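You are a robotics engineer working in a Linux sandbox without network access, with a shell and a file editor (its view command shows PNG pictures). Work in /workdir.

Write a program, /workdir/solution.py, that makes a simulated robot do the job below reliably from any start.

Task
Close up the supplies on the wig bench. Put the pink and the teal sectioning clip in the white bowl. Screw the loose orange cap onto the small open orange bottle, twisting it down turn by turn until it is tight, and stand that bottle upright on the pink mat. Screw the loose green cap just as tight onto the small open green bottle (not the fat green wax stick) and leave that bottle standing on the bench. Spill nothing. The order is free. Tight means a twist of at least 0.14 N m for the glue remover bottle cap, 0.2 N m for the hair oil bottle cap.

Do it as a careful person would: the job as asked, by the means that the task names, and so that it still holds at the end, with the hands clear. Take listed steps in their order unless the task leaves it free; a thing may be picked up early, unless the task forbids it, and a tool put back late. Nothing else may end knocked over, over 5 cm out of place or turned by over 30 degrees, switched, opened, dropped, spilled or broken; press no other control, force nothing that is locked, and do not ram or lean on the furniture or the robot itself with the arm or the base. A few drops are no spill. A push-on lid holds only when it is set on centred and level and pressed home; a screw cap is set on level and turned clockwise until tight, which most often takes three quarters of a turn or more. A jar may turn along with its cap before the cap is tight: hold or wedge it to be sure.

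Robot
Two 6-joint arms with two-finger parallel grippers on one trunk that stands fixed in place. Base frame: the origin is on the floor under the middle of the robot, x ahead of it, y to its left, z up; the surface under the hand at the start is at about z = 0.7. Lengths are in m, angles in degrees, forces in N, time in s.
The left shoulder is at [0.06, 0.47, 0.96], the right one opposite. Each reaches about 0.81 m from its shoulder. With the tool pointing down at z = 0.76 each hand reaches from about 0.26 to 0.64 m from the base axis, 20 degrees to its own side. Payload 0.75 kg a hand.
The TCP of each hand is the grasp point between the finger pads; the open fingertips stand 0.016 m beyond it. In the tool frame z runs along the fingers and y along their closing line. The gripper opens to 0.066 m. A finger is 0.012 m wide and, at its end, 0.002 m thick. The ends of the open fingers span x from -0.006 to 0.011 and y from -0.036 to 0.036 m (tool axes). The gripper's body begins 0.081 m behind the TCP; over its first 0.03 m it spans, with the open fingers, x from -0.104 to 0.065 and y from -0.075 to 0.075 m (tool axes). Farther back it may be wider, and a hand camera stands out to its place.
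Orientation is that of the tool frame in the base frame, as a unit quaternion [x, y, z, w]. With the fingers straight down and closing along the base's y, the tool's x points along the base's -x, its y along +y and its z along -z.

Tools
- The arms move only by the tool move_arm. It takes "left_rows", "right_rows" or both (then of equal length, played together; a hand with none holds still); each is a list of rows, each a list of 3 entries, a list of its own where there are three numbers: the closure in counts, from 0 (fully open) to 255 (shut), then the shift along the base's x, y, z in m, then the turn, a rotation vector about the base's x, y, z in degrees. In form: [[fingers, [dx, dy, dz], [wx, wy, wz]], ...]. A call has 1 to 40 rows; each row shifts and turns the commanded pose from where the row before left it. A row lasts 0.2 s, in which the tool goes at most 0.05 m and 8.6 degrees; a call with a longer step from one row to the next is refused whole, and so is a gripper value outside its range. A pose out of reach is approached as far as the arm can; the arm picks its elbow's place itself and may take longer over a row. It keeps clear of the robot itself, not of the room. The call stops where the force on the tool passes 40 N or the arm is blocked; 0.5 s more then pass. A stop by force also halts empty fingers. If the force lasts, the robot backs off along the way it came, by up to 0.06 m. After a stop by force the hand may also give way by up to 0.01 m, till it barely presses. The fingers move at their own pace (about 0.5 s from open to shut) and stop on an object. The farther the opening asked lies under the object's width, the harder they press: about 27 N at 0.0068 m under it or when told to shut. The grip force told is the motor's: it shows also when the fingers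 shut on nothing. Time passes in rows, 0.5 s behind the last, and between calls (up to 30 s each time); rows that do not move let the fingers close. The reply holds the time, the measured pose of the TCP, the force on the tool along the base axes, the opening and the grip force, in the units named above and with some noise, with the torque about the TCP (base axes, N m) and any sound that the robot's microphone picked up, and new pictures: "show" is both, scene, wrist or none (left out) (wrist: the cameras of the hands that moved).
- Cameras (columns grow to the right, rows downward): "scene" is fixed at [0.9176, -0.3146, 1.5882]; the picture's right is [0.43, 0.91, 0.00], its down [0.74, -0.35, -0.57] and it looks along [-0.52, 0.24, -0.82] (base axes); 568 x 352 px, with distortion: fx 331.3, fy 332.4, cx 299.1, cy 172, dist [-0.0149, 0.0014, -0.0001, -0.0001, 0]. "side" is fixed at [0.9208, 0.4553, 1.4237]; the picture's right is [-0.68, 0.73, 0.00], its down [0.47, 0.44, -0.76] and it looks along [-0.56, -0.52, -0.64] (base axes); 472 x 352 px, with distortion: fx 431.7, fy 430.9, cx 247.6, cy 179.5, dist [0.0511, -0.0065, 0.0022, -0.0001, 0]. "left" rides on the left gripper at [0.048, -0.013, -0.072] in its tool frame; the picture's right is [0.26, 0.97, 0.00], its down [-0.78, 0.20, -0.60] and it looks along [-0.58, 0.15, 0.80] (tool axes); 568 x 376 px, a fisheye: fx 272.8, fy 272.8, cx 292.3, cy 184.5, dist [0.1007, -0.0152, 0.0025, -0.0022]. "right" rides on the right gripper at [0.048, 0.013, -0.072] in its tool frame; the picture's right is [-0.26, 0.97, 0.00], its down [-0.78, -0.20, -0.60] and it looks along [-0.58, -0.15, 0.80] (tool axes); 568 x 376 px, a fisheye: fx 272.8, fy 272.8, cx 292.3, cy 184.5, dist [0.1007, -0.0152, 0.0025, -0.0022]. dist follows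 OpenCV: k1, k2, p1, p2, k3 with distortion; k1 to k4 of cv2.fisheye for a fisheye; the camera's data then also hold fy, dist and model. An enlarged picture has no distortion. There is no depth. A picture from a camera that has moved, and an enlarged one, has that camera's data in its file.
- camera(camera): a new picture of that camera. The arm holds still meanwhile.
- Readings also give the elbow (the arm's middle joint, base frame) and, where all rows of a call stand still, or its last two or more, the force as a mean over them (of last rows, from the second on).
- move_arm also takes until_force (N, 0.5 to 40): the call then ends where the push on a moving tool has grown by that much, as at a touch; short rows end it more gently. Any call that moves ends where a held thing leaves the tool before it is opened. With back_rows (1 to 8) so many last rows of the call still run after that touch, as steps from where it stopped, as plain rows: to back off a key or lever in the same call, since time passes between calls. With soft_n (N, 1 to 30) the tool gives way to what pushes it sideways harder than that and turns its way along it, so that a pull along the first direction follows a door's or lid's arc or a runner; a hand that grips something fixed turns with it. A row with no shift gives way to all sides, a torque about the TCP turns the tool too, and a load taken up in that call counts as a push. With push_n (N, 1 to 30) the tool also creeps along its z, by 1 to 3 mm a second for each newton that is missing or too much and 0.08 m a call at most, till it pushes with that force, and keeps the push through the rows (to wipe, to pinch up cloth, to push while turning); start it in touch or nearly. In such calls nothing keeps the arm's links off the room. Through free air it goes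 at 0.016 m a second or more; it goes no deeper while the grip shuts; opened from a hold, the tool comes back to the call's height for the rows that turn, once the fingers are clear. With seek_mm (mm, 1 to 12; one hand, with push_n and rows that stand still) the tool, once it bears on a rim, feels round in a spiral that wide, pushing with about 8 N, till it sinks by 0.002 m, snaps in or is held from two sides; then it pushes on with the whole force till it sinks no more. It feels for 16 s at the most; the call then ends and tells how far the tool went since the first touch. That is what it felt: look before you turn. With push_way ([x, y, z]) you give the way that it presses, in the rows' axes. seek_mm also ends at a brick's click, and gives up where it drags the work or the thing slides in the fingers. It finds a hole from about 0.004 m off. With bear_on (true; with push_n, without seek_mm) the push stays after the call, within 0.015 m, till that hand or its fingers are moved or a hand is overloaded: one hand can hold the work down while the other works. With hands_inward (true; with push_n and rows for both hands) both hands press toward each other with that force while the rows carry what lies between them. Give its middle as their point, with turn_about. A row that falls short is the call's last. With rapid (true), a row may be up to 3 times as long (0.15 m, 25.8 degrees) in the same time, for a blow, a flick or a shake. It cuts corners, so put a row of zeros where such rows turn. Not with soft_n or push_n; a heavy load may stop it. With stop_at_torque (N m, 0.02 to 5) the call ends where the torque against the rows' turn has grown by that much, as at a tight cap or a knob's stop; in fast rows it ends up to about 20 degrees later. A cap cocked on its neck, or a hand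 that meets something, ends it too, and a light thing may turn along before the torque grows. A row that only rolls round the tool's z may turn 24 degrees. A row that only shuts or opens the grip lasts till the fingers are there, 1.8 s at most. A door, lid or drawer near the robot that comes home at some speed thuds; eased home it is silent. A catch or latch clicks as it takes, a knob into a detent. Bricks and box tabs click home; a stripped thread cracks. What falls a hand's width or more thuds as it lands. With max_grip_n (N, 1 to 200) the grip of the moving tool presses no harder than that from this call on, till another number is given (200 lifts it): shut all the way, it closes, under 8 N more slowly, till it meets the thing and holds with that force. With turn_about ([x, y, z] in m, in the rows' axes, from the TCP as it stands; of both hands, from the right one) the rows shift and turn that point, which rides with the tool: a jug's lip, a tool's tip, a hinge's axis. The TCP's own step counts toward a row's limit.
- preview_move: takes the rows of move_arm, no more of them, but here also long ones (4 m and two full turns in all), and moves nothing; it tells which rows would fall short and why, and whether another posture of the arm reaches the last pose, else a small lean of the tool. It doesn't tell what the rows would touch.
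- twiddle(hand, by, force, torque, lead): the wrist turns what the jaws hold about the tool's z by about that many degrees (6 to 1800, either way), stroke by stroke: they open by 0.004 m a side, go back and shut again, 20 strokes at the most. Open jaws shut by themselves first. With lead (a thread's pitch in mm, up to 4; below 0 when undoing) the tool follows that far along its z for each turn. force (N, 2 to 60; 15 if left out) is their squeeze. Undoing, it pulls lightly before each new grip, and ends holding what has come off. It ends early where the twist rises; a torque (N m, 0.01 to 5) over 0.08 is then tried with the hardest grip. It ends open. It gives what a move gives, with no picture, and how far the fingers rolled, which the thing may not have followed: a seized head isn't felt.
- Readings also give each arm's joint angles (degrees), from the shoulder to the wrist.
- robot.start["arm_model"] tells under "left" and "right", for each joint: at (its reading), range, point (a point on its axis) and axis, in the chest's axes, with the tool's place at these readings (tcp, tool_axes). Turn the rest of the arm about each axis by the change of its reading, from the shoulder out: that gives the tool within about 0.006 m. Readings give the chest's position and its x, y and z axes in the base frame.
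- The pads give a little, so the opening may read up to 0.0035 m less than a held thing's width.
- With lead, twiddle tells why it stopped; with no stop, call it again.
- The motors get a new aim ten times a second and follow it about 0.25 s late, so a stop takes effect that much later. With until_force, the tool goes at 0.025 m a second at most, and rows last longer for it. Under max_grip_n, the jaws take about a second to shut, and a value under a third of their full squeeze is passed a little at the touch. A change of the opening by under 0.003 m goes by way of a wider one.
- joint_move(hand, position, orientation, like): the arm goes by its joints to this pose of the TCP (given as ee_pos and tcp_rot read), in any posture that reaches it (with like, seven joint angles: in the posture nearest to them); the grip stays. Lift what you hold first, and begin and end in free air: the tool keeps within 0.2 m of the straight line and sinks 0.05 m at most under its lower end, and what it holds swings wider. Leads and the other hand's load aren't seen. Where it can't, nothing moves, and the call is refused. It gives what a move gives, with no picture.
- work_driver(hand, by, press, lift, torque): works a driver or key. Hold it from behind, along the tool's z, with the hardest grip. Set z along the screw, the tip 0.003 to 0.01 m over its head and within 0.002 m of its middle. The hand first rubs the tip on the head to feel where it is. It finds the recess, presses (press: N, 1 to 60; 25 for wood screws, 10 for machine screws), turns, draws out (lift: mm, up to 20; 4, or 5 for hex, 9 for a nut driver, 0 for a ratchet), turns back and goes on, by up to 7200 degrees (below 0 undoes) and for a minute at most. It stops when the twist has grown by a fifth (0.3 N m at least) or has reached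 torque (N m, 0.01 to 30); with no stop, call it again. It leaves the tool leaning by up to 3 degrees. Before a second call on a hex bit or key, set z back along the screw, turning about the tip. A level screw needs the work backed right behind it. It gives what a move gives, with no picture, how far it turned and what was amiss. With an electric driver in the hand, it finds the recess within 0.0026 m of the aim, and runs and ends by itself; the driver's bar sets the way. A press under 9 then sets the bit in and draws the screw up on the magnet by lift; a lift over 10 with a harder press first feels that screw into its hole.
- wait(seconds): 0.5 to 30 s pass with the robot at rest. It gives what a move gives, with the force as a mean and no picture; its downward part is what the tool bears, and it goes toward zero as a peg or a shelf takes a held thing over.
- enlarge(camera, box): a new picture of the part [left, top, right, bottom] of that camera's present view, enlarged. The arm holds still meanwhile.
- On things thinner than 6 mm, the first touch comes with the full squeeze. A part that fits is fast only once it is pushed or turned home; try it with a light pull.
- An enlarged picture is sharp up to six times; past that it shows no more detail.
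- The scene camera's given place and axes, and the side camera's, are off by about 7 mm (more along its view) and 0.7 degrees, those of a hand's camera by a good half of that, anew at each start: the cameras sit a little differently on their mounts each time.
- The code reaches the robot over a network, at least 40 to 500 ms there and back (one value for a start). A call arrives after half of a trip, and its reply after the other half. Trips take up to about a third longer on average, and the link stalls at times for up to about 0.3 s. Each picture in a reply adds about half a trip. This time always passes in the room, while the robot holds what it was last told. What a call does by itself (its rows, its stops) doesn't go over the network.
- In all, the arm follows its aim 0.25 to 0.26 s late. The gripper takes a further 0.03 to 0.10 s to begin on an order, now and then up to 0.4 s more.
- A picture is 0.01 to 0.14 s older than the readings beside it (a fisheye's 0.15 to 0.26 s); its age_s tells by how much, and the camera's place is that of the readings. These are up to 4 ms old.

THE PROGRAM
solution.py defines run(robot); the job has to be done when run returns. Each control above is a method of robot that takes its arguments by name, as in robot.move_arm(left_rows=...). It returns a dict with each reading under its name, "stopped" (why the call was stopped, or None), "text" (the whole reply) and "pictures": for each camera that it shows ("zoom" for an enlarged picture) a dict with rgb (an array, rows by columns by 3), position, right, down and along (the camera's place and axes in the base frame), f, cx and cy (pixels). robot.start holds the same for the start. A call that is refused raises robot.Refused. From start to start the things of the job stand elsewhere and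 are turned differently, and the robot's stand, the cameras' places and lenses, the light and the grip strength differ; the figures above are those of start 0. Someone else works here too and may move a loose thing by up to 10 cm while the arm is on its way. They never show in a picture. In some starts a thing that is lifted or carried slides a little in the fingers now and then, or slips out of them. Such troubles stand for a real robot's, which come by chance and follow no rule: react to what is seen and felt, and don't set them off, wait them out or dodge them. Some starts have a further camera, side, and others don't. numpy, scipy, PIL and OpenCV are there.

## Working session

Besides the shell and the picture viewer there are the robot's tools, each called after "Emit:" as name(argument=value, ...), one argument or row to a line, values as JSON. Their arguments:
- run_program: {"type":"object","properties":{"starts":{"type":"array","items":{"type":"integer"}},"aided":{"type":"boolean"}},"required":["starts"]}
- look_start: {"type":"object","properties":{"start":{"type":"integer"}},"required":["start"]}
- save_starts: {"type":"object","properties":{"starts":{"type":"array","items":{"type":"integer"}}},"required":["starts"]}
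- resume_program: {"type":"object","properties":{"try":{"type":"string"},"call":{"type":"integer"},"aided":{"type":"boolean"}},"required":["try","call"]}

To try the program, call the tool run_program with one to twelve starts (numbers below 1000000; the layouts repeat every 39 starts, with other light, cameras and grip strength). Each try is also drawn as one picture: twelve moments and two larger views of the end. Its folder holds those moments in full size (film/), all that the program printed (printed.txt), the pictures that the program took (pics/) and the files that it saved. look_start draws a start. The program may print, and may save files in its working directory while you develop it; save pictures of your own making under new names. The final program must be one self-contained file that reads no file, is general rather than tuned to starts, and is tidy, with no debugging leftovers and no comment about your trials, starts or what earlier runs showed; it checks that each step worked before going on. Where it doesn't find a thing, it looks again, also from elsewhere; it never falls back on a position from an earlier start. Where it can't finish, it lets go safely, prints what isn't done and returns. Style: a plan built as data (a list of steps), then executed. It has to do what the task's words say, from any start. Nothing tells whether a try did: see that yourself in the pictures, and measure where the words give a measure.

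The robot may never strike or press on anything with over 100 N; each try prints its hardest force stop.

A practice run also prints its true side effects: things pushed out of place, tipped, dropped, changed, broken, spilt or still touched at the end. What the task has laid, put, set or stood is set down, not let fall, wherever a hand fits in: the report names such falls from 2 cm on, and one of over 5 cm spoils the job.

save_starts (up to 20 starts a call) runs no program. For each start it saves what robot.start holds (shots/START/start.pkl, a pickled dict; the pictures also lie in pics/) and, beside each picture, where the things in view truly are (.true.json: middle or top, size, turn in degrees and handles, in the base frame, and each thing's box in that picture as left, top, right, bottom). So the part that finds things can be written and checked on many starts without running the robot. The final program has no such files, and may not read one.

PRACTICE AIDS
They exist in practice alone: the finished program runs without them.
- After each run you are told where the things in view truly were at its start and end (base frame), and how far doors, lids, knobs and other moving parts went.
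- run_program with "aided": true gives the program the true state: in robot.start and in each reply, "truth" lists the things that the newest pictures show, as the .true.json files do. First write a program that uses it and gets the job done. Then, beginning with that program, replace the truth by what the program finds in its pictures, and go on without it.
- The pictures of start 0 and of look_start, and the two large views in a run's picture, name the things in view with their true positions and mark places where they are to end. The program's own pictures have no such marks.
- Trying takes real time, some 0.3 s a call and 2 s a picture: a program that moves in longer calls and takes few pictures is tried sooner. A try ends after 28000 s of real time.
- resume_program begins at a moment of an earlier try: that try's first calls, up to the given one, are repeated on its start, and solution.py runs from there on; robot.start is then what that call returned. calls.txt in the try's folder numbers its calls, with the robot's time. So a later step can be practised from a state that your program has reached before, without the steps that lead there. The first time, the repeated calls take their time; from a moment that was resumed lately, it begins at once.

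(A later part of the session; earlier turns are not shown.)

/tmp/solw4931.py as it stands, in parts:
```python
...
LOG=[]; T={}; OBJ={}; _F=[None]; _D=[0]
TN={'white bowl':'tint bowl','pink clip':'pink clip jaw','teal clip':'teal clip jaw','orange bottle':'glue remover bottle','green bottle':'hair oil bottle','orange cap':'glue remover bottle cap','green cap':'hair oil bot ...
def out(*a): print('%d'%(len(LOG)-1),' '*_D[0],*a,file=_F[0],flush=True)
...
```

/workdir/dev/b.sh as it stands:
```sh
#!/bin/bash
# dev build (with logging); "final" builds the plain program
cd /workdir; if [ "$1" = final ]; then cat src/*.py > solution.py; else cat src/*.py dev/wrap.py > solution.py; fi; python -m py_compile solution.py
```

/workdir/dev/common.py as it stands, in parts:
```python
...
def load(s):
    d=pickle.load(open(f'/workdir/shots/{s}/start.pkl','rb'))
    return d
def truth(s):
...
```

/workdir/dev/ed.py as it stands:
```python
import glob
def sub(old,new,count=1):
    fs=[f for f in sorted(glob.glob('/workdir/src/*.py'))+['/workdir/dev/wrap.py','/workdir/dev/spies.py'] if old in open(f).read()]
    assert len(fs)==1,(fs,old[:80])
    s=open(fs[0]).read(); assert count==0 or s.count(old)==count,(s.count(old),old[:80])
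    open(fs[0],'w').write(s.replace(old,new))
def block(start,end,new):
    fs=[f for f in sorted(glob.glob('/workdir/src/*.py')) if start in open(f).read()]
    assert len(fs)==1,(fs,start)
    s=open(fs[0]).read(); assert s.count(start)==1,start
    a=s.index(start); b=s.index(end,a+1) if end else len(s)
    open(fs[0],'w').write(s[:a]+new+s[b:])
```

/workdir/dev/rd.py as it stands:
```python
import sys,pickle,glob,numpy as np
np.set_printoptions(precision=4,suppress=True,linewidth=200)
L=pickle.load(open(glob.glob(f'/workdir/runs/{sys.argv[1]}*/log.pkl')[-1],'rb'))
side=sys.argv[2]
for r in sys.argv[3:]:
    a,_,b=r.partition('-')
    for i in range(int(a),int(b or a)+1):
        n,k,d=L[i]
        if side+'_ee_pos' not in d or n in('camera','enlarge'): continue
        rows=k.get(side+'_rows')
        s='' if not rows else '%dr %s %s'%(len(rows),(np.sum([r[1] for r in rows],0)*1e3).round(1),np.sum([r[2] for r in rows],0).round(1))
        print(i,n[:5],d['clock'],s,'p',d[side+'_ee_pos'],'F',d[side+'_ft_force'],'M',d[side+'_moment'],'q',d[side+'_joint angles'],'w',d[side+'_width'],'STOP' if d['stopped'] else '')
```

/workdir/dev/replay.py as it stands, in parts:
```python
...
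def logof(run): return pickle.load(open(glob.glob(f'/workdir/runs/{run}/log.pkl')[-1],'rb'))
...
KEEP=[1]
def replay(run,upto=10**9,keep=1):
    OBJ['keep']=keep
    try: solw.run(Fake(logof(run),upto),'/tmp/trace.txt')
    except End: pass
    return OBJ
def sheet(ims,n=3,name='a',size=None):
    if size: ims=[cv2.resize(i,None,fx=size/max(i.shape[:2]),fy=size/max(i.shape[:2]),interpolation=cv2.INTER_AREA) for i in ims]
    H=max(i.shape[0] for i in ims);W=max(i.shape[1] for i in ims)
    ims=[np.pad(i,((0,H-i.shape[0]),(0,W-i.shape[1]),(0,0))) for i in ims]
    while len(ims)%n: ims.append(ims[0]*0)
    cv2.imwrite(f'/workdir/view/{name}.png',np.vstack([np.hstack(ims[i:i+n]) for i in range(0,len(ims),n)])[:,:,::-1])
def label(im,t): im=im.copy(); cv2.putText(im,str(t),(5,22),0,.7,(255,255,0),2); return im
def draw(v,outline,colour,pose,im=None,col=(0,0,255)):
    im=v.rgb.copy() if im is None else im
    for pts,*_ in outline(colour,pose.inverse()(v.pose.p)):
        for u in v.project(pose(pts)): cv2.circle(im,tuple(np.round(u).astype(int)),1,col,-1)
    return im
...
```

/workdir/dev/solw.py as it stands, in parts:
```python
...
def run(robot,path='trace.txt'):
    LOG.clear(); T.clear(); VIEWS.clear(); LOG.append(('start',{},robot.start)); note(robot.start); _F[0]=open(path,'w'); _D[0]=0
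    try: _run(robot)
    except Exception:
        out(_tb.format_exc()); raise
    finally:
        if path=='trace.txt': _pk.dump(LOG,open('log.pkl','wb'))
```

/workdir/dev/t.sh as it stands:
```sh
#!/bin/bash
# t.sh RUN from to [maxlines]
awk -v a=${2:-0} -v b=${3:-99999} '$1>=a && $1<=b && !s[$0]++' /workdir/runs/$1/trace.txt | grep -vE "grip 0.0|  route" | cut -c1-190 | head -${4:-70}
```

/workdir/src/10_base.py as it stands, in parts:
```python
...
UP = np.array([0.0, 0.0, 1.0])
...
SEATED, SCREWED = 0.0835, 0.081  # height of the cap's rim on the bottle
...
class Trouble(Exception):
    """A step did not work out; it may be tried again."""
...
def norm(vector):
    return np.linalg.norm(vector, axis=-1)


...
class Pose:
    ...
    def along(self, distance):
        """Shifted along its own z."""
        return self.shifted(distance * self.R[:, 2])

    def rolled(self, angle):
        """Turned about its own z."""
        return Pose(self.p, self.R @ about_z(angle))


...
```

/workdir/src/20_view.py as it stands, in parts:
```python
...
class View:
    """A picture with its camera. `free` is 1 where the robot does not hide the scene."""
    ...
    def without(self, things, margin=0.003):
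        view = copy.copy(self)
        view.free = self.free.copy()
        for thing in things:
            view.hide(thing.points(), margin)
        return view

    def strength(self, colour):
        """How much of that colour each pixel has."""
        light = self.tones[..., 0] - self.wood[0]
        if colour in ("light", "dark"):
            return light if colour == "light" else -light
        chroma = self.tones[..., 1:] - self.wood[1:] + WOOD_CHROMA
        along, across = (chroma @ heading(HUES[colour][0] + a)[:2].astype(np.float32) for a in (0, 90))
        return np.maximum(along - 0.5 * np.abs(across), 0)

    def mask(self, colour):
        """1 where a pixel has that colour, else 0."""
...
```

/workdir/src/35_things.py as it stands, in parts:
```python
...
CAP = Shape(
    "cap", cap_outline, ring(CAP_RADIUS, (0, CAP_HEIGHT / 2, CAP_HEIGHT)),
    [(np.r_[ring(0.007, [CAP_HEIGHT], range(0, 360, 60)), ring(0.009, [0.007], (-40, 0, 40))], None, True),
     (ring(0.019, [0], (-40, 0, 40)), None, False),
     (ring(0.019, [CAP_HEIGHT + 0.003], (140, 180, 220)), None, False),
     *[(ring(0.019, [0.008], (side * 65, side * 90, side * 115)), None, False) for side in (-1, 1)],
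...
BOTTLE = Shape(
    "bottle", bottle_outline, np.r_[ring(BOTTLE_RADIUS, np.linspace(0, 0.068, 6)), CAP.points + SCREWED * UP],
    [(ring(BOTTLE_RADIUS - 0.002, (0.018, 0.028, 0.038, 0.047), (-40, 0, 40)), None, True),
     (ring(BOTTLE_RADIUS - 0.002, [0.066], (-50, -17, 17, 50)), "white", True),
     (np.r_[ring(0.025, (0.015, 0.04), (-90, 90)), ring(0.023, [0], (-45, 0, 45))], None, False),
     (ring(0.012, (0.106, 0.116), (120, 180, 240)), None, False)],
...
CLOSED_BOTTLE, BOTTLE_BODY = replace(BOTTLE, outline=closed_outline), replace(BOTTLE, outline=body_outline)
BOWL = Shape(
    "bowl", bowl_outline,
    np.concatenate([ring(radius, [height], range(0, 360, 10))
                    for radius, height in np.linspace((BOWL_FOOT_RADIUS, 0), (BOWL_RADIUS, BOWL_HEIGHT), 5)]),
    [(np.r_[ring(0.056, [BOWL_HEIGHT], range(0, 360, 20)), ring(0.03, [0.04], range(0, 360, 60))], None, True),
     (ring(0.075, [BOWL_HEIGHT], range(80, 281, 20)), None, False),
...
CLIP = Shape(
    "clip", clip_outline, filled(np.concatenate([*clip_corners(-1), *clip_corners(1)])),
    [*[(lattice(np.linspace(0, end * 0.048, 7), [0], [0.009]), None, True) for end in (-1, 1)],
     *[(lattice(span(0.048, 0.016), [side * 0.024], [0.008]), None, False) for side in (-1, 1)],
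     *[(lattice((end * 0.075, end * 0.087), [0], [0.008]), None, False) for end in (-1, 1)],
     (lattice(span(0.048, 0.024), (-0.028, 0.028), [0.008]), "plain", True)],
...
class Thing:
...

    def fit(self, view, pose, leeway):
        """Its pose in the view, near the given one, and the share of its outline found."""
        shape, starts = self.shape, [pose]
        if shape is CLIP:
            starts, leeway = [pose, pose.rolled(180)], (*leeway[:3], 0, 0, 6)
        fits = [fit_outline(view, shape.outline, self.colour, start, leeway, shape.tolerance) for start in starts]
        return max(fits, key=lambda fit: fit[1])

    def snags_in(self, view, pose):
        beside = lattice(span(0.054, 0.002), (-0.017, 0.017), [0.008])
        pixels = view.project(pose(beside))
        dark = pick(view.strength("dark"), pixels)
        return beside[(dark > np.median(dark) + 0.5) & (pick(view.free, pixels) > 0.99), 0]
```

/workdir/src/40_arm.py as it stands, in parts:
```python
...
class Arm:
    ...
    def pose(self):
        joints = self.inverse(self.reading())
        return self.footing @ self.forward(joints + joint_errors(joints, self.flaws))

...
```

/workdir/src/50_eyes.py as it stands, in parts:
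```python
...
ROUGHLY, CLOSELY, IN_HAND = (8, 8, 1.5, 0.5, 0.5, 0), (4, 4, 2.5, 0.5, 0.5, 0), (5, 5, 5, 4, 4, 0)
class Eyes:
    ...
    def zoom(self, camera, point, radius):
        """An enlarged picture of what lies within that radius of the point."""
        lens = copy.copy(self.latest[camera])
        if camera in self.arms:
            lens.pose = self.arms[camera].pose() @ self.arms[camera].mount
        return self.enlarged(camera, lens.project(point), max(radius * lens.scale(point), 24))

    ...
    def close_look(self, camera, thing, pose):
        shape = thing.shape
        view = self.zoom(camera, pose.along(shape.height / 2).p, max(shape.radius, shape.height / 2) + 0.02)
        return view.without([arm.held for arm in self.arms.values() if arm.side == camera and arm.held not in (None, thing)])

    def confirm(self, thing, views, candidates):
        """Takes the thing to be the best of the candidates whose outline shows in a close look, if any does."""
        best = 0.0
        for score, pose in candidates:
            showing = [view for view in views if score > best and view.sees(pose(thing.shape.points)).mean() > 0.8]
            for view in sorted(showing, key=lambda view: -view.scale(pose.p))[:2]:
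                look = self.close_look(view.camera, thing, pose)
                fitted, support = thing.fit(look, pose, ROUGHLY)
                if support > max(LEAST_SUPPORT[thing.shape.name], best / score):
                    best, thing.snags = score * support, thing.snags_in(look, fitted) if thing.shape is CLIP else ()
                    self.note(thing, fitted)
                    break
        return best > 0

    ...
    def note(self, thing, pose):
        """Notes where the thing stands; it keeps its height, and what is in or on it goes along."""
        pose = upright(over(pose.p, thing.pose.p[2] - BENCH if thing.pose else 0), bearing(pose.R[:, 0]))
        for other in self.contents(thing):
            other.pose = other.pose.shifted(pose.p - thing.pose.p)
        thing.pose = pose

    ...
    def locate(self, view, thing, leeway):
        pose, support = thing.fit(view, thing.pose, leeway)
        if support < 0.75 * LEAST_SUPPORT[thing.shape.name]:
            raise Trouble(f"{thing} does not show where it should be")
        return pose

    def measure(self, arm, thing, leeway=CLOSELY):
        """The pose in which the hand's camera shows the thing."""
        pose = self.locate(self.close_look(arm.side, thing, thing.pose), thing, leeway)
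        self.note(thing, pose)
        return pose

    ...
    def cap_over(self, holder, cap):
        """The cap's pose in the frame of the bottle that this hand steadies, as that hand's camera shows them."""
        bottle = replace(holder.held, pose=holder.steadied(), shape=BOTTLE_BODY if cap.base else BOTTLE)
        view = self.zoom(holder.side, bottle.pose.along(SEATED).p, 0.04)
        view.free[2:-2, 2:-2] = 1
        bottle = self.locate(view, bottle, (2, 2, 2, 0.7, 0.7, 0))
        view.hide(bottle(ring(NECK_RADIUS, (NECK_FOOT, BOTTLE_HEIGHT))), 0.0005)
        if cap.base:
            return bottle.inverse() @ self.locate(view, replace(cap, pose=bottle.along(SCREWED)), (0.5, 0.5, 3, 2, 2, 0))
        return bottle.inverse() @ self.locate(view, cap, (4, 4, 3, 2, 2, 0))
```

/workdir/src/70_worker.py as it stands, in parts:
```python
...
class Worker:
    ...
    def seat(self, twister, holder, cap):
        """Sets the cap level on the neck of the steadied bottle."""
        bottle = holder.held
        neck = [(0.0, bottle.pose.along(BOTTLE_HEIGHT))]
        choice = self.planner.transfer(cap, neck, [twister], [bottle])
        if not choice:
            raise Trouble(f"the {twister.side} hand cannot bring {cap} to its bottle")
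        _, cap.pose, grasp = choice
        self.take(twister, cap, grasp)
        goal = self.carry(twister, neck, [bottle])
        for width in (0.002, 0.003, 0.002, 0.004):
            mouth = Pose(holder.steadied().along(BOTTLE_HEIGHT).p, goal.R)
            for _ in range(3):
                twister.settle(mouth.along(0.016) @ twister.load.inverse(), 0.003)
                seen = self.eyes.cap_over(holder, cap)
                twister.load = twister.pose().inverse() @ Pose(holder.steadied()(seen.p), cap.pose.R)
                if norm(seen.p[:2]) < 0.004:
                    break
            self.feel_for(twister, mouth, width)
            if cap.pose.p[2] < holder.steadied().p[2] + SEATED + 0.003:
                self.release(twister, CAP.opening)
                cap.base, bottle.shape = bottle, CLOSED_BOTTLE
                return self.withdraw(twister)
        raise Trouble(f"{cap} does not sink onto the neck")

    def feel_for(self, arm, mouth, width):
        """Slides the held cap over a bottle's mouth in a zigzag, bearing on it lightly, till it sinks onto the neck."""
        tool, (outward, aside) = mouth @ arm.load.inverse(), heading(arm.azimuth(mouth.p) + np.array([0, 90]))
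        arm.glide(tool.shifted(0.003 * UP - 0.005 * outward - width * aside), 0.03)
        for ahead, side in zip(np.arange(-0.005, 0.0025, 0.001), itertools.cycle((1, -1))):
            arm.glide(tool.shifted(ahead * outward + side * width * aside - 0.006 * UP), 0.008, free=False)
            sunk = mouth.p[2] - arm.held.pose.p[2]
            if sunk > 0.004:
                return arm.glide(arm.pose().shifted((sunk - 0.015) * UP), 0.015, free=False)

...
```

View /workdir/runs/026_start12/film.png

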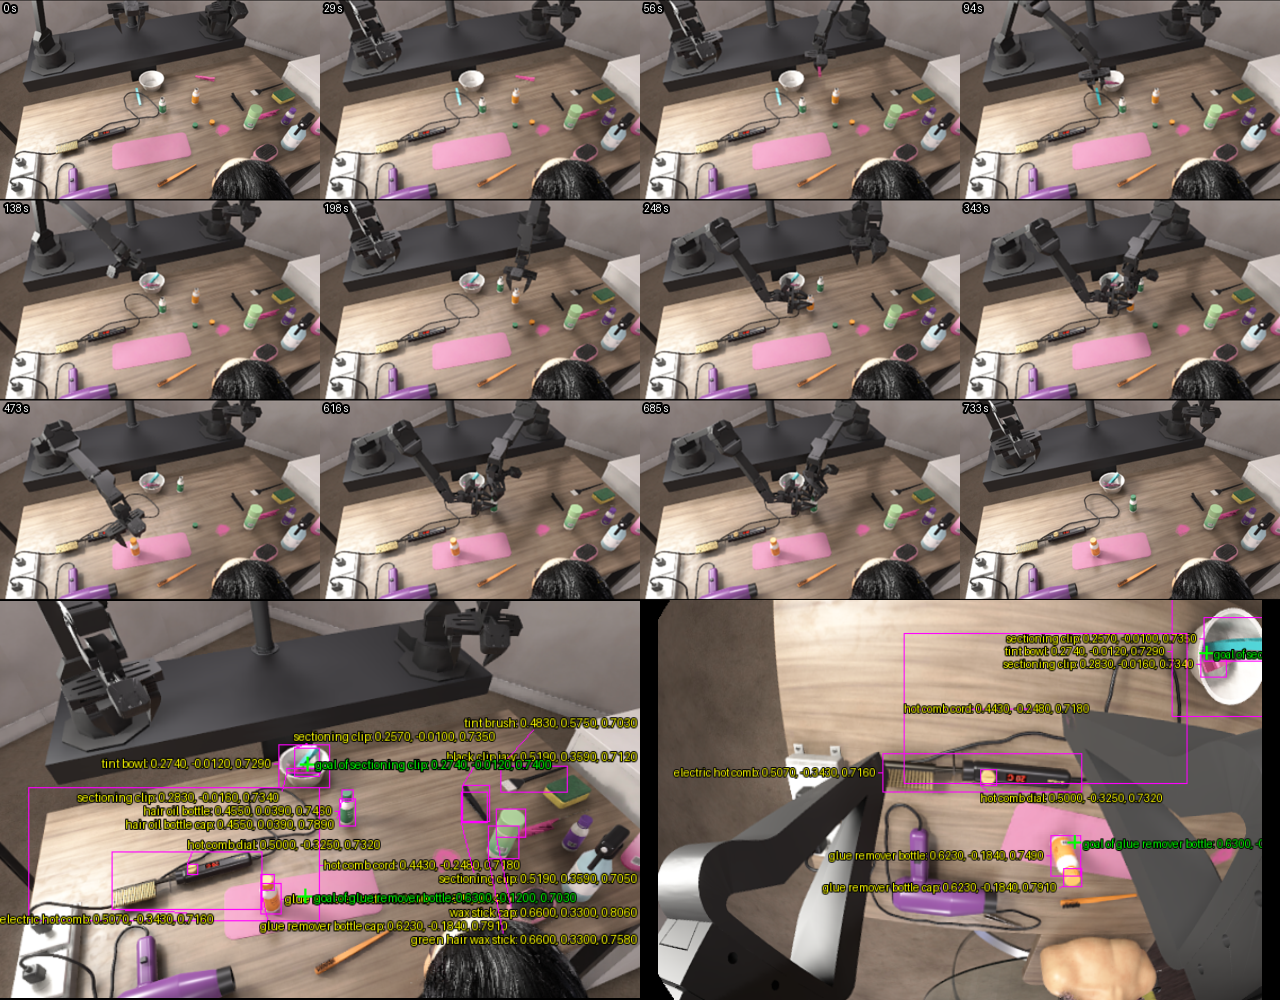

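```bash
cd /workdir && dev/t.sh 026_start12 63 104 | cut -c1-230; python dev/rd.py 026_start12 right 86-100 | cut -c1-220; cat > dev/track.py <<'E'
import pickle,sys,glob,numpy as np
# prints when things truly moved (aided runs)
L=pickle.load(open(glob.glob(f'/workdir/runs/{sys.argv[1]}*/log.pkl')[-1],'rb')); P={}
for i,(n,k,d) in enumerate(L):
    for t in d.get('truth') or []:
        nm=t['name']
        if not any(w in nm for w in sys.argv[2:]) or 'centre' not in t: continue
        c=np.array(t['centre'])
        if nm in P and np.linalg.norm(c-P[nm][1])>.003: print(P[nm][0],'-',i,nm,P[nm][1],'>',c,'y',t.get('yaw'),'t',t.get('tilt')); P[nm]=[i,c]
        P.setdefault(nm,[i,c])[0]=i
E
python dev/track.py 026_start12 bowl teal; python dev/track.py 026_start1/ bowl teal
```

```text
63   view left -> _ 0.63 [ 3.1  1.1  0.7  0.  -0.1  0.1] > [ 0.4  0.4  0.  -0.   0.   0. ]  
63   shows_inside pink clip -> True true [0.266, -0.013, 0.74] yNone tNone 
63  > bring teal clip [19] white bowl
63   transfer teal clip [19] [left right] [pink clip] -> [right (0.3244 -0.1059 0.7000 y-3 t0) (0.0170 0.0000 0.0185 y0 l0)]  
63   > take right teal clip (0.0170 0.0000 0.0185 y0 l0)
68    view right -> _ 0.56 [ 0.3  0.6  1.1 -0.3  0.5 -0.3] > [ 0.2  0.5  0.7 -0.2  0.3 -0.1]  
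69    fit (0.3244 -0.1059 0.7000 y-3 t0) [6] -> [(0.3209 -0.1060 0.6998 y176 t0) 0.953] right teal clip true [0.319, -0.101, 0.712] yNone tNone 
72    settle (0.3039 -0.1049 0.7535 y176 l0) 0.003 -> None right e[ 0.4 -0.  -1.6] 0.4 
73    fit (0.3209 -0.1060 0.7000 y176 t0) [6] -> [(0.3253 -0.1075 0.6986 y-3 t0) 0.955] right teal clip true [0.319, -0.101, 0.712] yNone tNone 
76    settle (0.3423 -0.1085 0.7171 y-3 l-0) -> None right e[-0.8 -0.9  0.2] 0.7 
77    fit (0.3253 -0.1075 0.7000 y-3 t0) [6] -> [(0.3273 -0.1065 0.7006 y-4 t0) 0.941] right teal clip true [0.32, -0.101, 0.712] yNone tNone 
80    settle (0.3442 -0.1077 0.7191 y-4 l0) -> None right e[ 0.8 -0.   0.6] 0.4 
81    fit (0.3273 -0.1065 0.7000 y-4 t0) [6] -> [(0.3291 -0.1068 0.6991 y-4 t0) 0.844] right teal clip true [0.32, -0.101, 0.712] yNone tNone 
82    grip 0 -> None right w0.0109 f33.2 
83   > put right [19] white bowl
83    > carry right [19] [pink clip]
89    fit (0.2599 -0.0157 0.7000 y0 t0) [6] -> [(0.2642 -0.0166 0.6993 y0 t0) 1] right white bowl true [0.257, -0.01, 0.729] y-1.0 t0 
91    settle (0.2592 -0.0299 0.7542 y-60 l-29) 0.002 0.04 -> None right e[ 1.5 -1.8 -1.7] 0.5 
93    lower right (0.2472 -0.0091 0.7360 y-60 t29) -> None at (0.2476 -0.0081 0.7365 y-60 t29) F[-3.9 -5.9  9.1] true [0.245, -0.007, 0.748] yNone tNone 
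100   view right -> _ 0.57 [ 1.9 -1.7 -0.3  0.4  0.4 -0.1] > [ 1.3 -1.4 -0.4  0.3  0.3 -0. ]  
100   shows_inside teal clip -> True true [0.258, -0.012, 0.741] yNone tNone 
100  > screw_on orange cap orange bottle 0.14
100   station orange bottle orange cap 7.72 (0.3882 0.0143 0.7000 y-84 t0) holder left 4s
100   station orange bottle orange cap green bottle 2.36 (0.4482 0.0262 0.7000 y72 t0) holder right 5s
100   > bring green bottle [403]
100    transfer green bottle [403] [left right] [] -> [left (0.4517 -0.0167 0.7000 y-51 t0) (0.0019 0.0000 0.0526 y0 l15)]  
100    > take left green bottle (0.0019 0.0000 0.0526 y0 l15)
86 move_ 121.8 6r [-63.8 -17.4  17.8] [  1.5   0.8 -14.5] p [0.2401, -0.0091, 0.8169] F [8.8, 20.1, -3.7] M [-0.37, 0.23, 0.04] q [67.4, 36.5, 0.0, 83.4, 3.8, 57.7, 126.5] w 0.0109 
87 move_ 123.1 3r [ -1.6  -7.4 -43.8] [-2.7  0.5  0. ] p [0.2392, -0.0124, 0.7934] F [2.5, 6.2, 5.8] M [-0.38, 0.25, -0.04] q [67.5, 38.6, 0.0, 84.7, 3.3, 54.7, 126.9] w 0.0109 
88 move_ 124.0 1r [ 3.3  4.  12. ] [ 1.4 -0.4 -0.1] p [0.239, -0.0127, 0.7933] F [0.1, 2.1, -0.5] M [-0.3, 0.08, 0.01] q [67.5, 38.5, 0.0, 84.8, 3.3, 54.7, 126.9] w 0.0109 
90 move_ 126.5 7r [ 20.4 -16.7 -50.1] [23.1 11.5 -0.8] p [0.2605, -0.0237, 0.7548] F [2.4, 4.4, 4.2] M [-0.17, 0.34, 0.27] q [55.8, 38.9, 0.0, 100.7, 49.9, 33.9, 77.3] w 0.0109 
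91 move_ 127.4 1r [ 2.1  5.  11.2] [ 1.  -1.   0.2] p [0.2606, -0.0244, 0.7544] F [-0.7, -0.1, -3.2] M [0.0, -0.08, -0.1] q [55.8, 38.9, 0.0, 100.7, 49.6, 33.9, 77.5] w 0.0109 
92 move_ 129.0 4r [ -5.   -0.5 -19.6] [-0.6  1.   0.3] p [0.2592, -0.0222, 0.7483] F [-6.1, -11.1, 13.7] M [-0.09, 0.11, 0.17] q [55.9, 39.9, 0.0, 100.7, 51.8, 33.3, 75.5] w 0.0109 
93 move_ 130.1 2r [ 4.1 -1.3 -0.1] [ 0.  -0.2 -0.6] p [0.2598, -0.0219, 0.7483] F [-3.9, -5.9, 9.1] M [-0.12, 0.29, 0.29] q [55.9, 39.9, 0.0, 100.6, 51.9, 33.0, 75.4] w 0.0109 
94 move_ 131.0 1r [ 0.3  3.7 13.2] [ 1.1 -0.9  0.1] p [0.2599, -0.0219, 0.7484] F [-2.4, -0.7, -0.4] M [0.01, -0.25, -0.17] q [55.9, 39.9, 0.0, 100.6, 51.7, 33.0, 75.6] w 0.0109 
95 move_ 132.1 1r [0. 0. 0.] [0. 0. 0.] p [0.2601, -0.0218, 0.7488] F [-0.7, -1.1, -0.7] M [-0.01, 0.02, -0.04] q [55.9, 39.8, 0.0, 100.6, 51.6, 33.0, 75.7] w 0.0311 
96 move_ 133.8 5r [ 11.1 -14.6  40. ] [ 0.7 -0.8 -0.1] p [0.2701, -0.0349, 0.7819] F [9.4, 13.2, -9.0] M [0.07, -0.14, -0.1] q [54.0, 34.3, 0.0, 102.9, 47.9, 35.5, 77.8] w 0.0318 
97 move_ 135.6 5r [ 18.  -42.4  80. ] [0.2 0.2 0.4] p [0.2903, -0.0738, 0.8638] F [8.2, 10.8, -6.1] M [0.18, -0.33, -0.24] q [48.2, 21.6, 0.0, 105.8, 40.3, 45.7, 82.8] w 0.0318 
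98 move_ 136.5 1r [-0.4  2.4 -7. ] [-0.5 -0.1  0.3] p [0.2905, -0.0738, 0.8635] F [5.1, 3.6, -0.8] M [-0.1, 0.42, 0.22] q [48.2, 21.6, 0.0, 105.8, 40.0, 45.6, 82.8] w 0.0318 
99 move_ 137.6 1r [0. 0. 0.] [0. 0. 0.] p [0.2905, -0.0738, 0.8635] F [2.9, 1.6, 0.0] M [-0.11, -0.01, 0.07] q [48.2, 21.6, 0.0, 105.8, 40.0, 45.5, 82.8] w 0.0658 
82 - 83 teal clip jaw [ 0.319 -0.101  0.712] > [ 0.384 -0.106  0.716] y None t None
83 - 84 teal clip jaw [ 0.384 -0.106  0.716] > [ 0.385 -0.105  0.806] y None t None
84 - 85 teal clip jaw [ 0.385 -0.105  0.806] > [0.294 0.019 0.806] y None t None
85 - 86 teal clip jaw [0.294 0.019 0.806] > [0.234 0.003 0.809] y None t None
86 - 87 teal clip jaw [0.234 0.003 0.809] > [0.233 0.    0.786] y None t None
89 - 90 tint bowl [ 0.257 -0.01   0.729] > [ 0.264 -0.017  0.729] y 9.0 t 0
89 - 90 teal clip jaw [0.233 0.    0.786] > [ 0.246 -0.009  0.755] y None t None
91 - 92 teal clip jaw [ 0.246 -0.009  0.755] > [ 0.244 -0.007  0.749] y None t None
94 - 95 tint bowl [ 0.264 -0.017  0.729] > [ 0.274 -0.012  0.729] y 8.0 t 0
94 - 95 teal clip jaw [ 0.244 -0.007  0.749] > [ 0.258 -0.012  0.741] y None t NoneTraceback (most recent call last):
  File "/workdir/dev/track.py", line 3, in <module>
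    L=pickle.load(open(glob.glob(f'/workdir/runs/{sys.argv[1]}*/log.pkl')[-1],'rb')); P={}
                       ~~~~~~~~~~~~~~~~~~~~~~~~~~~~~~~~~~~~~~~~~~~~~~~~~~^^^^
IndexError: list index out of range
```

```bash
cd /workdir && cat dev/replay.py dev/fits.py; cat dev/common.py | head -60
```

```text
import sys,glob,pickle,types,os
os.environ['OMP_NUM_THREADS']='1'
src=''.join(open(f).read() for f in sorted(glob.glob('/workdir/src/*.py')))+open('/workdir/dev/wrap.py').read()
if 'SRC' in os.environ: src=open(os.environ['SRC']).read()
solw=sys.modules['solw']=types.ModuleType('solw'); open('/tmp/solw%d.py'%os.getpid(),'w').write(src); exec(compile(src,'/tmp/solw%d.py'%os.getpid(),'exec'),solw.__dict__)
from solw import *
class End(BaseException): pass
def logof(run): return pickle.load(open(glob.glob(f'/workdir/runs/{run}/log.pkl')[-1],'rb'))
class Fake:
    class Refused(Exception): pass
    def __init__(s,log,upto): s.log=log; s.i=0; s.start=log[0][2]; s.upto=upto
    def __getattr__(s,name):
        def f(**k):
            s.i+=1
            if s.i>=len(s.log) or s.i>s.upto: raise End
            n,kk,d=s.log[s.i]
            if n!=name or kk.get('camera')!=k.get('camera'): print('diverged at',s.i,n,name); raise End
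            return d
        return f
KEEP=[1]
def replay(run,upto=10**9,keep=1):
    OBJ['keep']=keep
    try: solw.run(Fake(logof(run),upto),'/tmp/trace.txt')
    except End: pass
    return OBJ
def sheet(ims,n=3,name='a',size=None):
    if size: ims=[cv2.resize(i,None,fx=size/max(i.shape[:2]),fy=size/max(i.shape[:2]),interpolation=cv2.INTER_AREA) for i in ims]
    H=max(i.shape[0] for i in ims);W=max(i.shape[1] for i in ims)
    ims=[np.pad(i,((0,H-i.shape[0]),(0,W-i.shape[1]),(0,0))) for i in ims]
    while len(ims)%n: ims.append(ims[0]*0)
    cv2.imwrite(f'/workdir/view/{name}.png',np.vstack([np.hstack(ims[i:i+n]) for i in range(0,len(ims),n)])[:,:,::-1])
def label(im,t): im=im.copy(); cv2.putText(im,str(t),(5,22),0,.7,(255,255,0),2); return im
def draw(v,outline,colour,pose,im=None,col=(0,0,255)):
    im=v.rgb.copy() if im is None else im
    for pts,*_ in outline(colour,pose.inverse()(v.pose.p)):
        for u in v.project(pose(pts)): cv2.circle(im,tuple(np.round(u).astype(int)),1,col,-1)
    return im
def mapim(e):
    b=e.bench; im=np.zeros(b.heights.shape+(3,),np.uint8); im[b.top>0]=70; im[b.bare()>.026]=(0,120,0); im[b.covered()]=(200,200,0); im[b.mat()>0]=(255,100,200)
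    for p in b.tall_points():
        c=np.round(b.cells(p)).astype(int); im[c[1],c[0]]=(min(255,80+(p[2]-.7)*1400),0,0)
    im=cv2.resize(im,None,fx=2,fy=2,interpolation=0)
    for t in e.known(): cv2.polylines(im,[cv2.convexHull((b.cells(t.points())*2+1).astype(np.int32))],True,{'white':(255,255,255),'orange':(255,150,0),'green':(0,255,0),'teal':(0,255,255),'pink':(255,0,255)}[t.colour])
    return im[:,20:480]
FITS={}
_fit=Thing.fit
def _f(s,v,p,*a,**k): r=_fit(s,v,p,*a,**k); FITS[(len(LOG)-1)*KEEP[0]]=(v,copy.copy(s),p,r); return r
Thing.fit=_f
def fitim(i):
    if i not in FITS:
        v=VIEWS[i]; im=v.rgb.copy()
    else: v,t,p,(P,s)=FITS[i]; im=draw(v,t.shape.outline,t.colour,P)
    im[cv2.Canny((v.free*255).astype(np.uint8),50,100)>0]=(255,0,0)
    return label(im,'%d %.2f'%(i,s) if i in FITS else i)
if __name__=='__main__':
    I=list(map(int,sys.argv[2:])); O=replay(sys.argv[1],max(map(abs,I)))
    sheet([fitim(i) if i>0 else mapim(O['Eyes']) for i in I],3,size=460)
import sys; sys.path.insert(0,'/workdir/dev')
from replay import *
_C={}
def fits(run):
    if run not in _C: _C[run]=pickle.load(open(f'/workdir/cache/fits_{run}.pkl','rb'))
    return _C[run]
def thaw(w):
    v=copy.copy(w); v.free=w.free.astype(np.float32)
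    red,green,blue=cv2.split(np.log(blur(v.rgb.astype(np.float32),.6)+20)); v.tones=cv2.merge([(red+green+blue)/3,red-green,blue-green]); return v
def show(run,i):
    im=None; t=''
    last={f[3]:f for f in fits(run) if f[0]==i}
    for k,w,c,n,o,p,(P,s),*_ in last.values():
        im=draw(w,getattr(solw,o),c,P,im); t+=' %.2f'%s
    im[cv2.Canny((w.free*255).astype(np.uint8),50,100)>0]=(255,0,0)
    return label(im,str(i)+t)
if __name__=='__main__':
    ims=[]
    for a in sys.argv[1:]:
        if '_' in a: run=a
        else: ims.append(show(run,int(a)))
    sheet(ims,3,size=500)
import pickle, json, glob, numpy as np, cv2, os
def load(s):
    d=pickle.load(open(f'/workdir/shots/{s}/start.pkl','rb'))
    return d
def truth(s):
    T={}
    clips=[]
    for f in glob.glob(f'/workdir/shots/{s}/pics/*.true.json'):
        for t in json.load(open(f))['things']:
            if t['name']=='sectioning clip': clips.append(t)
            else: T[t['name']]=t
    for c in ('pink','teal','black'):
        j=T.get(c+' clip jaw')
        if j and clips:
            T[c]=min(clips,key=lambda t:np.linalg.norm(np.array(t['centre'])-j['centre']))
    return T
```

```bash
cd /workdir && cat >> dev/spies.py <<'E'
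REC=[]; SUP=[]
_fo=fit_outline
def fit_outline(*a,**k): r=_fo(*a,**k); SUP.append(r[1]); return r
_tf=Thing.fit
def _tf2(s,v,p,l,*a,**k):
    SUP.clear(); r=_tf(s,v,p,l,*a,**k); t=T.get(TN[str(s)[4:]])
    if s.shape is CLIP and t:
        cl=[c for c in LOG[-1][2].get('truth') or [] if c['name']=='sectioning clip' and norm(np.array(c['centre'])-t['centre'])<.02]
        t=cl[0] if cl else None; out('   both',np.round(SUP,2),t and t['yaw'])
    REC.append(dict(i=len(LOG)-1,cam=v.camera,vp=(v.pose.p,v.pose.R),free=np.packbits(v.free>.5),wood=v.wood,colour=s.colour,shape=s.shape.name,outline=s.shape.outline.__name__,p=(p.p,p.R),leeway=l,r=(r[0].p,r[0].R,r[1]),true=t))
    return r
Thing.fit=_tf2
E
python - <<'E'
import sys; sys.path.insert(0,'/workdir/dev')
from ed import *
sub("        if path=='trace.txt': _pk.dump(LOG,open('log.pkl','wb'))","        if path=='trace.txt': _pk.dump(LOG,open('log.pkl','wb')); _pk.dump(REC,open('rec.pkl','wb'))")
E
cat > dev/mkrec.py <<'E'
import sys; sys.path.insert(0,'/workdir/dev')
from replay import *
KEEP[0]=0
replay(sys.argv[1],keep=0); pickle.dump(REC,open(f'/workdir/cache/rec_{sys.argv[1]}.pkl','wb'))
os.system('grep -B1 both /tmp/trace.txt | grep -v "^--" | cut -c1-150')
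E
cat > dev/rec.py <<'E'
import sys; sys.path.insert(0,'/workdir/dev')
from replay import *
SH={'cap_outline':CAP,'bottle_outline':BOTTLE,'closed_outline':CLOSED_BOTTLE,'body_outline':BOTTLE_BODY,'bowl_outline':BOWL,'clip_outline':CLIP}
def recs(run,want=lambda r:True):
    """yields (record, view, thing)"""
    f=f'/workdir/runs/{run}/rec.pkl'; R=pickle.load(open(f if os.path.exists(f) else f'/workdir/cache/rec_{run}.pkl','rb')); L=logof(run)
    for r in R:
        if not want(r): continue
        v=View(list(L[r['i']][2]['pictures'].values())[0],r['cam']); v.pose=Pose(*r['vp']); v.wood=r['wood']
        v.free=np.unpackbits(r['free'])[:v.free.size].reshape(v.free.shape).astype(np.float32)
        yield r,v,Thing(r['colour'],SH[r['outline']],Pose(*r['p']))
def recim(r,v,t,P=None):
    im=draw(v,t.shape.outline,t.colour,P or Pose(*r['r'][:2])); im[cv2.Canny((v.free*255).astype(np.uint8),50,100)>0]=(255,0,0)
    return label(im,'%d %.2f'%(r['i'],r['r'][2]))
if __name__=='__main__':
    ims=[]; A=sys.argv[1:]
    while A:
        run=A.pop(0); I=[]
        while A and '_' not in A[0]: I.append(int(A.pop(0)))
        ims+=[recim(*x) for x in recs(run,lambda r:r['i'] in I)]
    sheet(ims,3,size=460)
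E
time python dev/mkrec.py 026_start12; python dev/mkrec.py 026_start1; sed -i 's|{sys.argv\[1\]}\*/log|{sys.argv[1]}/log|' dev/track.py dev/rd.py
```

```text
18  fit (0.3240 -0.1080 0.7000 y175 t0) [6] -> [(0.3286 -0.1080 0.6999 y-4 t0) 0.942] right teal clip true [0.319, -0.101, 0.712] yNone tNone 
18     both [0.77 0.94] -4.0
19  fit (0.6390 0.4530 0.7000 y90 t0) [6] -> [(0.6346 0.4530 0.7001 y92 t0) 0.909] left pink clip true [0.297, 0.288, 0.712] yNone tNone 
19     both [0.91 0.79] -129.0
20  fit (0.2970 0.2790 0.7000 y55 t0) [6] -> [(0.3003 0.2821 0.6999 y-129 t0) 1] scene pink clip true [0.297, 0.288, 0.712] yNone tNone 
20     both [0.6 1. ] -129.0
33    fit (0.3286 -0.1080 0.7000 y-4 t0) [6] -> [(0.3244 -0.1059 0.7000 y-3 t0) 0.955] right teal clip true [0.319, -0.101, 0.712] yNone tNone 
33       both [0.95 0.58] -4.0
34    fit (0.3003 0.2821 0.7000 y-129 t0) [6] -> [(0.3007 0.2846 0.6998 y-128 t0) 1] left pink clip true [0.297, 0.288, 0.712] yNone tNone 
34       both [1.   0.81] -129.0
38    fit (0.3007 0.2846 0.7000 y-128 t0) [6] -> [(0.3002 0.2825 0.7001 y-129 t0) 1] left pink clip true [0.297, 0.288, 0.712] yNone tNone 
38       both [1.   0.88] -129.0
42    fit (0.3002 0.2825 0.7000 y-129 t0) [6] -> [(0.3005 0.2827 0.6979 y-129 t0) 1] left pink clip true [0.297, 0.288, 0.712] yNone tNone 
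42       both [1.   0.71] -129.0
45    fit (0.3005 0.2827 0.7000 y-129 t0) [6] -> [(0.3004 0.2829 0.6977 y-129 t0) 1] left pink clip true [0.297, 0.288, 0.712] yNone tNone 
45       both [1.  0.5] -129.0
69    fit (0.3244 -0.1059 0.7000 y-3 t0) [6] -> [(0.3209 -0.1060 0.6998 y176 t0) 0.953] right teal clip true [0.319, -0.101, 0.712] yNone tNone 
69       both [0.94 0.95] -4.0
73    fit (0.3209 -0.1060 0.7000 y176 t0) [6] -> [(0.3253 -0.1075 0.6986 y-3 t0) 0.955] right teal clip true [0.319, -0.101, 0.712] yNone tNone 
73       both [0.73 0.95] -4.0
77    fit (0.3253 -0.1075 0.7000 y-3 t0) [6] -> [(0.3273 -0.1065 0.7006 y-4 t0) 0.941] right teal clip true [0.32, -0.101, 0.712] yNone tNone 
77       both [0.94 0.64] -4.0
81    fit (0.3273 -0.1065 0.7000 y-4 t0) [6] -> [(0.3291 -0.1068 0.6991 y-4 t0) 0.844] right teal clip true [0.32, -0.101, 0.712] yNone tNone 
81       both [0.84 0.64] -4.0
Done: put the pink clip in the bowl.
Done: put the teal clip in the bowl.
Done: screw the orange cap tight.
Done: stand the orange bottle on the mat.
Done: screw the green cap tight.
Twist measured on the orange cap: 0.21 N m.
Twist measured on the green cap: 0.29 N m.
18  fit (0.2970 -0.2070 0.7000 y10 t0) [6] -> [(0.3045 -0.2042 0.7008 y13 t0) 0.942] right teal clip true [0.299, -0.214, 0.712] yNone tNone 
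18     both [0.94 0.56] 14.0
19  fit (0.3180 0.2820 0.7000 y115 t0) [6] -> [(0.3148 0.2890 0.7014 y122 t0) 0.992] left pink clip true [0.306, 0.273, 0.712] yNone tNone 
19     both [0.99 0.7 ] 123.0
30    fit (0.3045 -0.2042 0.7000 y13 t0) [6] -> [(0.3040 -0.2054 0.7006 y14 t0) 0.923] right teal clip true [0.299, -0.214, 0.712] yNone tNone 
30       both [0.92 0.52] 14.0
31    fit (0.3148 0.2890 0.7000 y122 t0) [6] -> [(0.3133 0.2895 0.7008 y122 t0) 1] left pink clip true [0.306, 0.273, 0.712] yNone tNone 
31       both [1.   0.63] 123.0
46    fit (0.3133 0.2895 0.7000 y122 t0) [6] -> [(0.3143 0.2903 0.7027 y122 t0) 1] left pink clip true [0.306, 0.273, 0.712] yNone tNone 
46       both [1.   0.96] 123.0
50    fit (0.3143 0.2903 0.7000 y122 t0) [6] -> [(0.3152 0.2885 0.7040 y122 t0) 1] left pink clip true [0.306, 0.273, 0.712] yNone tNone 
50       both [1.   0.96] 123.0
53    fit (0.3152 0.2885 0.7000 y122 t0) [6] -> [(0.3152 0.2884 0.7031 y122 t0) 1] left pink clip true [0.306, 0.273, 0.712] yNone tNone 
53       both [1.   0.81] 123.0
77    fit (0.3040 -0.2054 0.7000 y14 t0) [6] -> [(0.3040 -0.2034 0.7014 y13 t0) 0.981] right teal clip true [0.299, -0.214, 0.712] yNone tNone 
77       both [0.98 0.71] 14.0
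81    fit (0.3040 -0.2034 0.7000 y13 t0) [6] -> [(0.3039 -0.2026 0.7026 y13 t0) 0.941] right teal clip true [0.299, -0.214, 0.712] yNone tNone 
81       both [0.94 0.69] 14.0
84    fit (0.3039 -0.2026 0.7000 y13 t0) [6] -> [(0.3043 -0.2031 0.7026 y13 t0) 0.931] right teal clip true [0.299, -0.214, 0.712] yNone tNone 
84       both [0.93 0.58] 14.0
Done: put the pink clip in the bowl.
Done: put the teal clip in the bowl.
Done: screw the orange cap tight.
Done: stand the orange bottle on the mat.
Done: screw the green cap tight.
Twist measured on the orange cap: 0.22 N m.
Twist measured on the green cap: 0.30 N m.
real	1m8.116s
user	1m6.599s
sys	0m2.234s
```

```bash
cd /workdir && grep candidates runs/026_start12/trace.txt | cut -c1-200; python dev/rec.py 026_start12 19 20 69; python - <<'E'
import sys; sys.path.insert(0,'/workdir/dev')
from common import *
T=truth(12)
for k,t in T.items():
    c=t.get('centre') or t.get('top')
    if c and c[1]>.25: print(k,c,t.get('size'),t.get('yaw'))
E
```

```text
12  candidates [_ _ _] <100800> -> [[0.829 (0.2580 -0.0090 0.7000 y0 t0)] [0.538 (0.6450 -0.4710 0.7000 y0 t0)] [0.447 (0.4560 -0.5790 0.7000 y0 t0)]]  
13  candidates [_ _ _] <100800> -> [[0.799 (0.4470 0.1560 0.7000 y0 t0)]]  
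14  candidates [_ _ _] <100800> -> [[0.786 (0.4500 -0.0210 0.7000 y0 t0)]]  
15  candidates [_ _ _] <100800> -> [[0.917 (0.5910 0.1740 0.7000 y0 t0)]]  
16  candidates [_ _ _] <100800> -> [[0.923 (0.5820 0.0930 0.7000 y0 t0)]]  
17  candidates [_ _ _] <100800> -> [[0.925 (0.3240 -0.1080 0.7000 y175 t0)]]  
18  candidates [_ _ _] <100800> -> [[0.884 (0.6390 0.4530 0.7000 y90 t0)] [0.853 (0.2970 0.2790 0.7000 y55 t0)] [0.47 (0.6780 -0.4230 0.7000 y0 t0)]]  4s
pink clip jaw [0.297, 0.288, 0.712] None None
wax stick cap [0.66, 0.33, 0.806] [0.049, 0.049, 0.034] -78.0
black clip jaw [0.519, 0.359, 0.712] None None
green hair wax stick [0.66, 0.33, 0.758] [0.046, 0.046, 0.093] -78.0
green wax stick twist base [0.66, 0.33, 0.706] None None
pink [0.296, 0.287, 0.705] [0.11, 0.015, 0.01] -129.0
black [0.519, 0.359, 0.705] [0.11, 0.015, 0.01] -1.0
```

View /workdir/view/a.png

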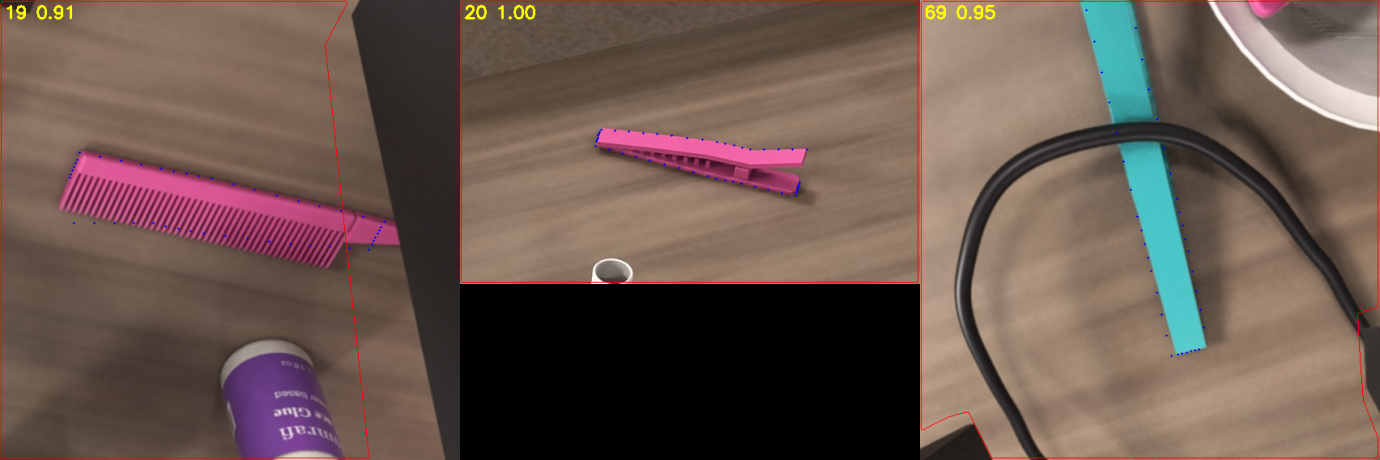

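```bash
cd /workdir && grep -h "pink clip" runs/01[6-9]*/trace.txt runs/02*/trace.txt | grep -E "fit \(0.6" | cut -c1-150 | sort -u | head; cat dev/t_find.py | head -50; ls pics | head -3; ls runs/004_start12/pics | head
```

```text
19  fit (0.6390 0.4530 0.7000 y90 t0) -> [(0.6346 0.4534 0.7001 y-93 t0) 0.85] left pink clip true [0.297, 0.288, 0.712] yNone tNone 
19  fit (0.6390 0.4530 0.7000 y90 t0) [6] -> [(0.6346 0.4530 0.7001 y92 t0) 0.909] left pink clip true [0.297, 0.288, 0.712] yNone tNone 
19  fit (0.6390 0.4530 0.7000 y90 t0) [6] -> [(0.6347 0.4531 0.7000 y92 t0) 0.882] left pink clip true [0.297, 0.288, 0.712] yNone tNone 
from dbg import *
import time
P0=lattice(np.arange(.15,.8,.003),np.arange(-.75,.6,.003),[BENCH]); ims=[]
for s in map(int,sys.argv[2:]):
    T=fulltruth(s); o='%2d '%s; t1=time.time()
    for cams in (('scene','left','right'),('left',),('right',)):
      V=startviews(s); VV=[V[c] for c in cams]
      for k,n in NAMES.items():
        c=np.array(T[n]['centre'])
        th=Thing(*k); sp,y,sc=th.scores(VV,P0); near=apart(sp,c)<.04; far=apart(sp,c)>.07
        a,b=sc[near].max(initial=0),sc[far].max(initial=0); vis=any(v.sees(c+lattice(*[(-.025,.025)]*3)).all() for v in VV)
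        bad=vis and (b>a*.8 or a<.35) or (len(cams)==1 and b>.5)
        o+=' %2d/%2d%s'%(a*99,b*99,'!' if bad else ' ') if len(cams)>1 or bad else ''
        if bad and len(cams)==1: o+=k[1][0]+k[0]
        if bad:
            p=sp[far][sc[far].argmax()] if b>.35 else c
            for v in VV:
                if v.sees(p[None])[0]:
                    im=cv2.resize(cv2.getRectSubPix(v.rgb,(90,90),tuple(map(float,v.project(p)))),(150,150)); cv2.putText(im,'%d %s%s %d/%d'%(s,k[1][0],k[0],a*99,b*99),(2,12),0,.4,(255,255,0),1); ims.append(im)
        if k[0]=='bottle' and a>.2:
            for v in VV: v.hide(sp[near][sc[near].argmax()]+filled(CORNERS['bottle']))
      o+=' |'
    print(o,flush=True)
sheet(ims[:50],10,sys.argv[1])
000_left.json
000_left.png
000_right.json
000_right.png
000_scene.json
000_scene.png
000_side.json
000_side.png
004_scene.json
004_scene.png
```

```bash
cd /workdir && python - <<'E'
import sys; sys.path.insert(0,'dev')
from ed import *
block('''    def fit(self, view, pose, leeway):''','''    def snags_in(''','''    def fit(self, view, pose, leeway):
        """Its pose in the view, near the given one, and the share of its outline found."""
        if self.shape is not CLIP:
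            return fit_outline(view, self.shape.outline, self.colour, pose, leeway, self.shape.tolerance)
        same, reverse = (fit_outline(view, CLIP.outline, self.colour, start, (*leeway[:3], 0, 0, 6), CLIP.tolerance)
                         for start in (pose, pose.rolled(180)))
        return reverse if reverse[1] > same[1] + 0.07 else same

    def overflow(self, view, pose):
        """The share of the patch of its colour that lies outside it in this pose."""
        outside = view.unmasked().without([replace(self, pose=pose)], 0.002).free > 0
        _, labels = cv2.connectedComponents(view.mask(self.colour).astype(np.uint8))
        patch = np.isin(labels, labels[~outside]) & (labels > 0)
        return np.sum(patch & outside) / max(patch.sum(), 1)

''')
sub('''    def strength(self, colour):''','''    def unmasked(self):
        view = copy.copy(self)
        view.free = np.pad(np.ones_like(self.free[2:-2, 2:-2]), 2)
        return view

    def strength(self, colour):''')
sub('''        view = self.zoom(holder.side, bottle.pose.along(SEATED).p, 0.04)
        view.free[2:-2, 2:-2] = 1
''','''        view = self.zoom(holder.side, bottle.pose.along(SEATED).p, 0.04).unmasked()
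''')
sub('''                fitted, support = thing.fit(look, pose, ROUGHLY)
''','''                fitted, support = thing.fit(look, pose, ROUGHLY)
                if thing.shape is CLIP:
                    support -= min(2 * thing.overflow(look, fitted), 0.3)
''')
sub('''        pose = self.locate(self.close_look(arm.side, thing, thing.pose), thing, leeway)
        self.note(thing, pose)
''','''        expected, pose = thing.pose, self.locate(self.close_look(arm.side, thing, thing.pose), thing, leeway)
        self.note(thing, pose)
        if pose.R[:, 0] @ expected.R[:, 0] < 0:
            raise Trouble(f"{thing} lies the other way round")
''')
sub('for width in (0.002, 0.003, 0.002, 0.004):','for width in (0.003, 0.0045, 0.003, 0.006):')
sub('0.003 * UP - 0.005 * outward - width * aside), 0.03)','0.003 * UP - 0.005 * outward), 0.03)')
sub('np.arange(-0.005, 0.0025, 0.001), itertools','np.arange(-0.005, 0.0045, 0.001), itertools')
E
cat > /tmp/ov.py <<'E'
import sys; sys.path.insert(0,'/workdir/dev')
from rec import *
for run in ('026_start12','026_start1'):
    print([(r['i'],round(t.overflow(v,Pose(*r['r'][:2])),2)) for r,v,t in recs(run,lambda r:r['shape']=='clip')])
E
python /tmp/ov.py | sed 's/np.float64//g'; dev/b.sh
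```

```text
[(18, (0.0)), (19, (0.1)), (20, (0.0)), (33, (0.0)), (34, (0.0)), (38, (0.0)), (42, (0.0)), (45, (0.0)), (69, (0.0)), (73, (0.0)), (77, (0.0)), (81, (0.02))]
[(18, (0.0)), (19, (0.0)), (30, (0.0)), (31, (0.0)), (46, (0.0)), (50, (0.0)), (53, (0.0)), (77, (0.0)), (81, (0.01)), (84, (0.0))]
```

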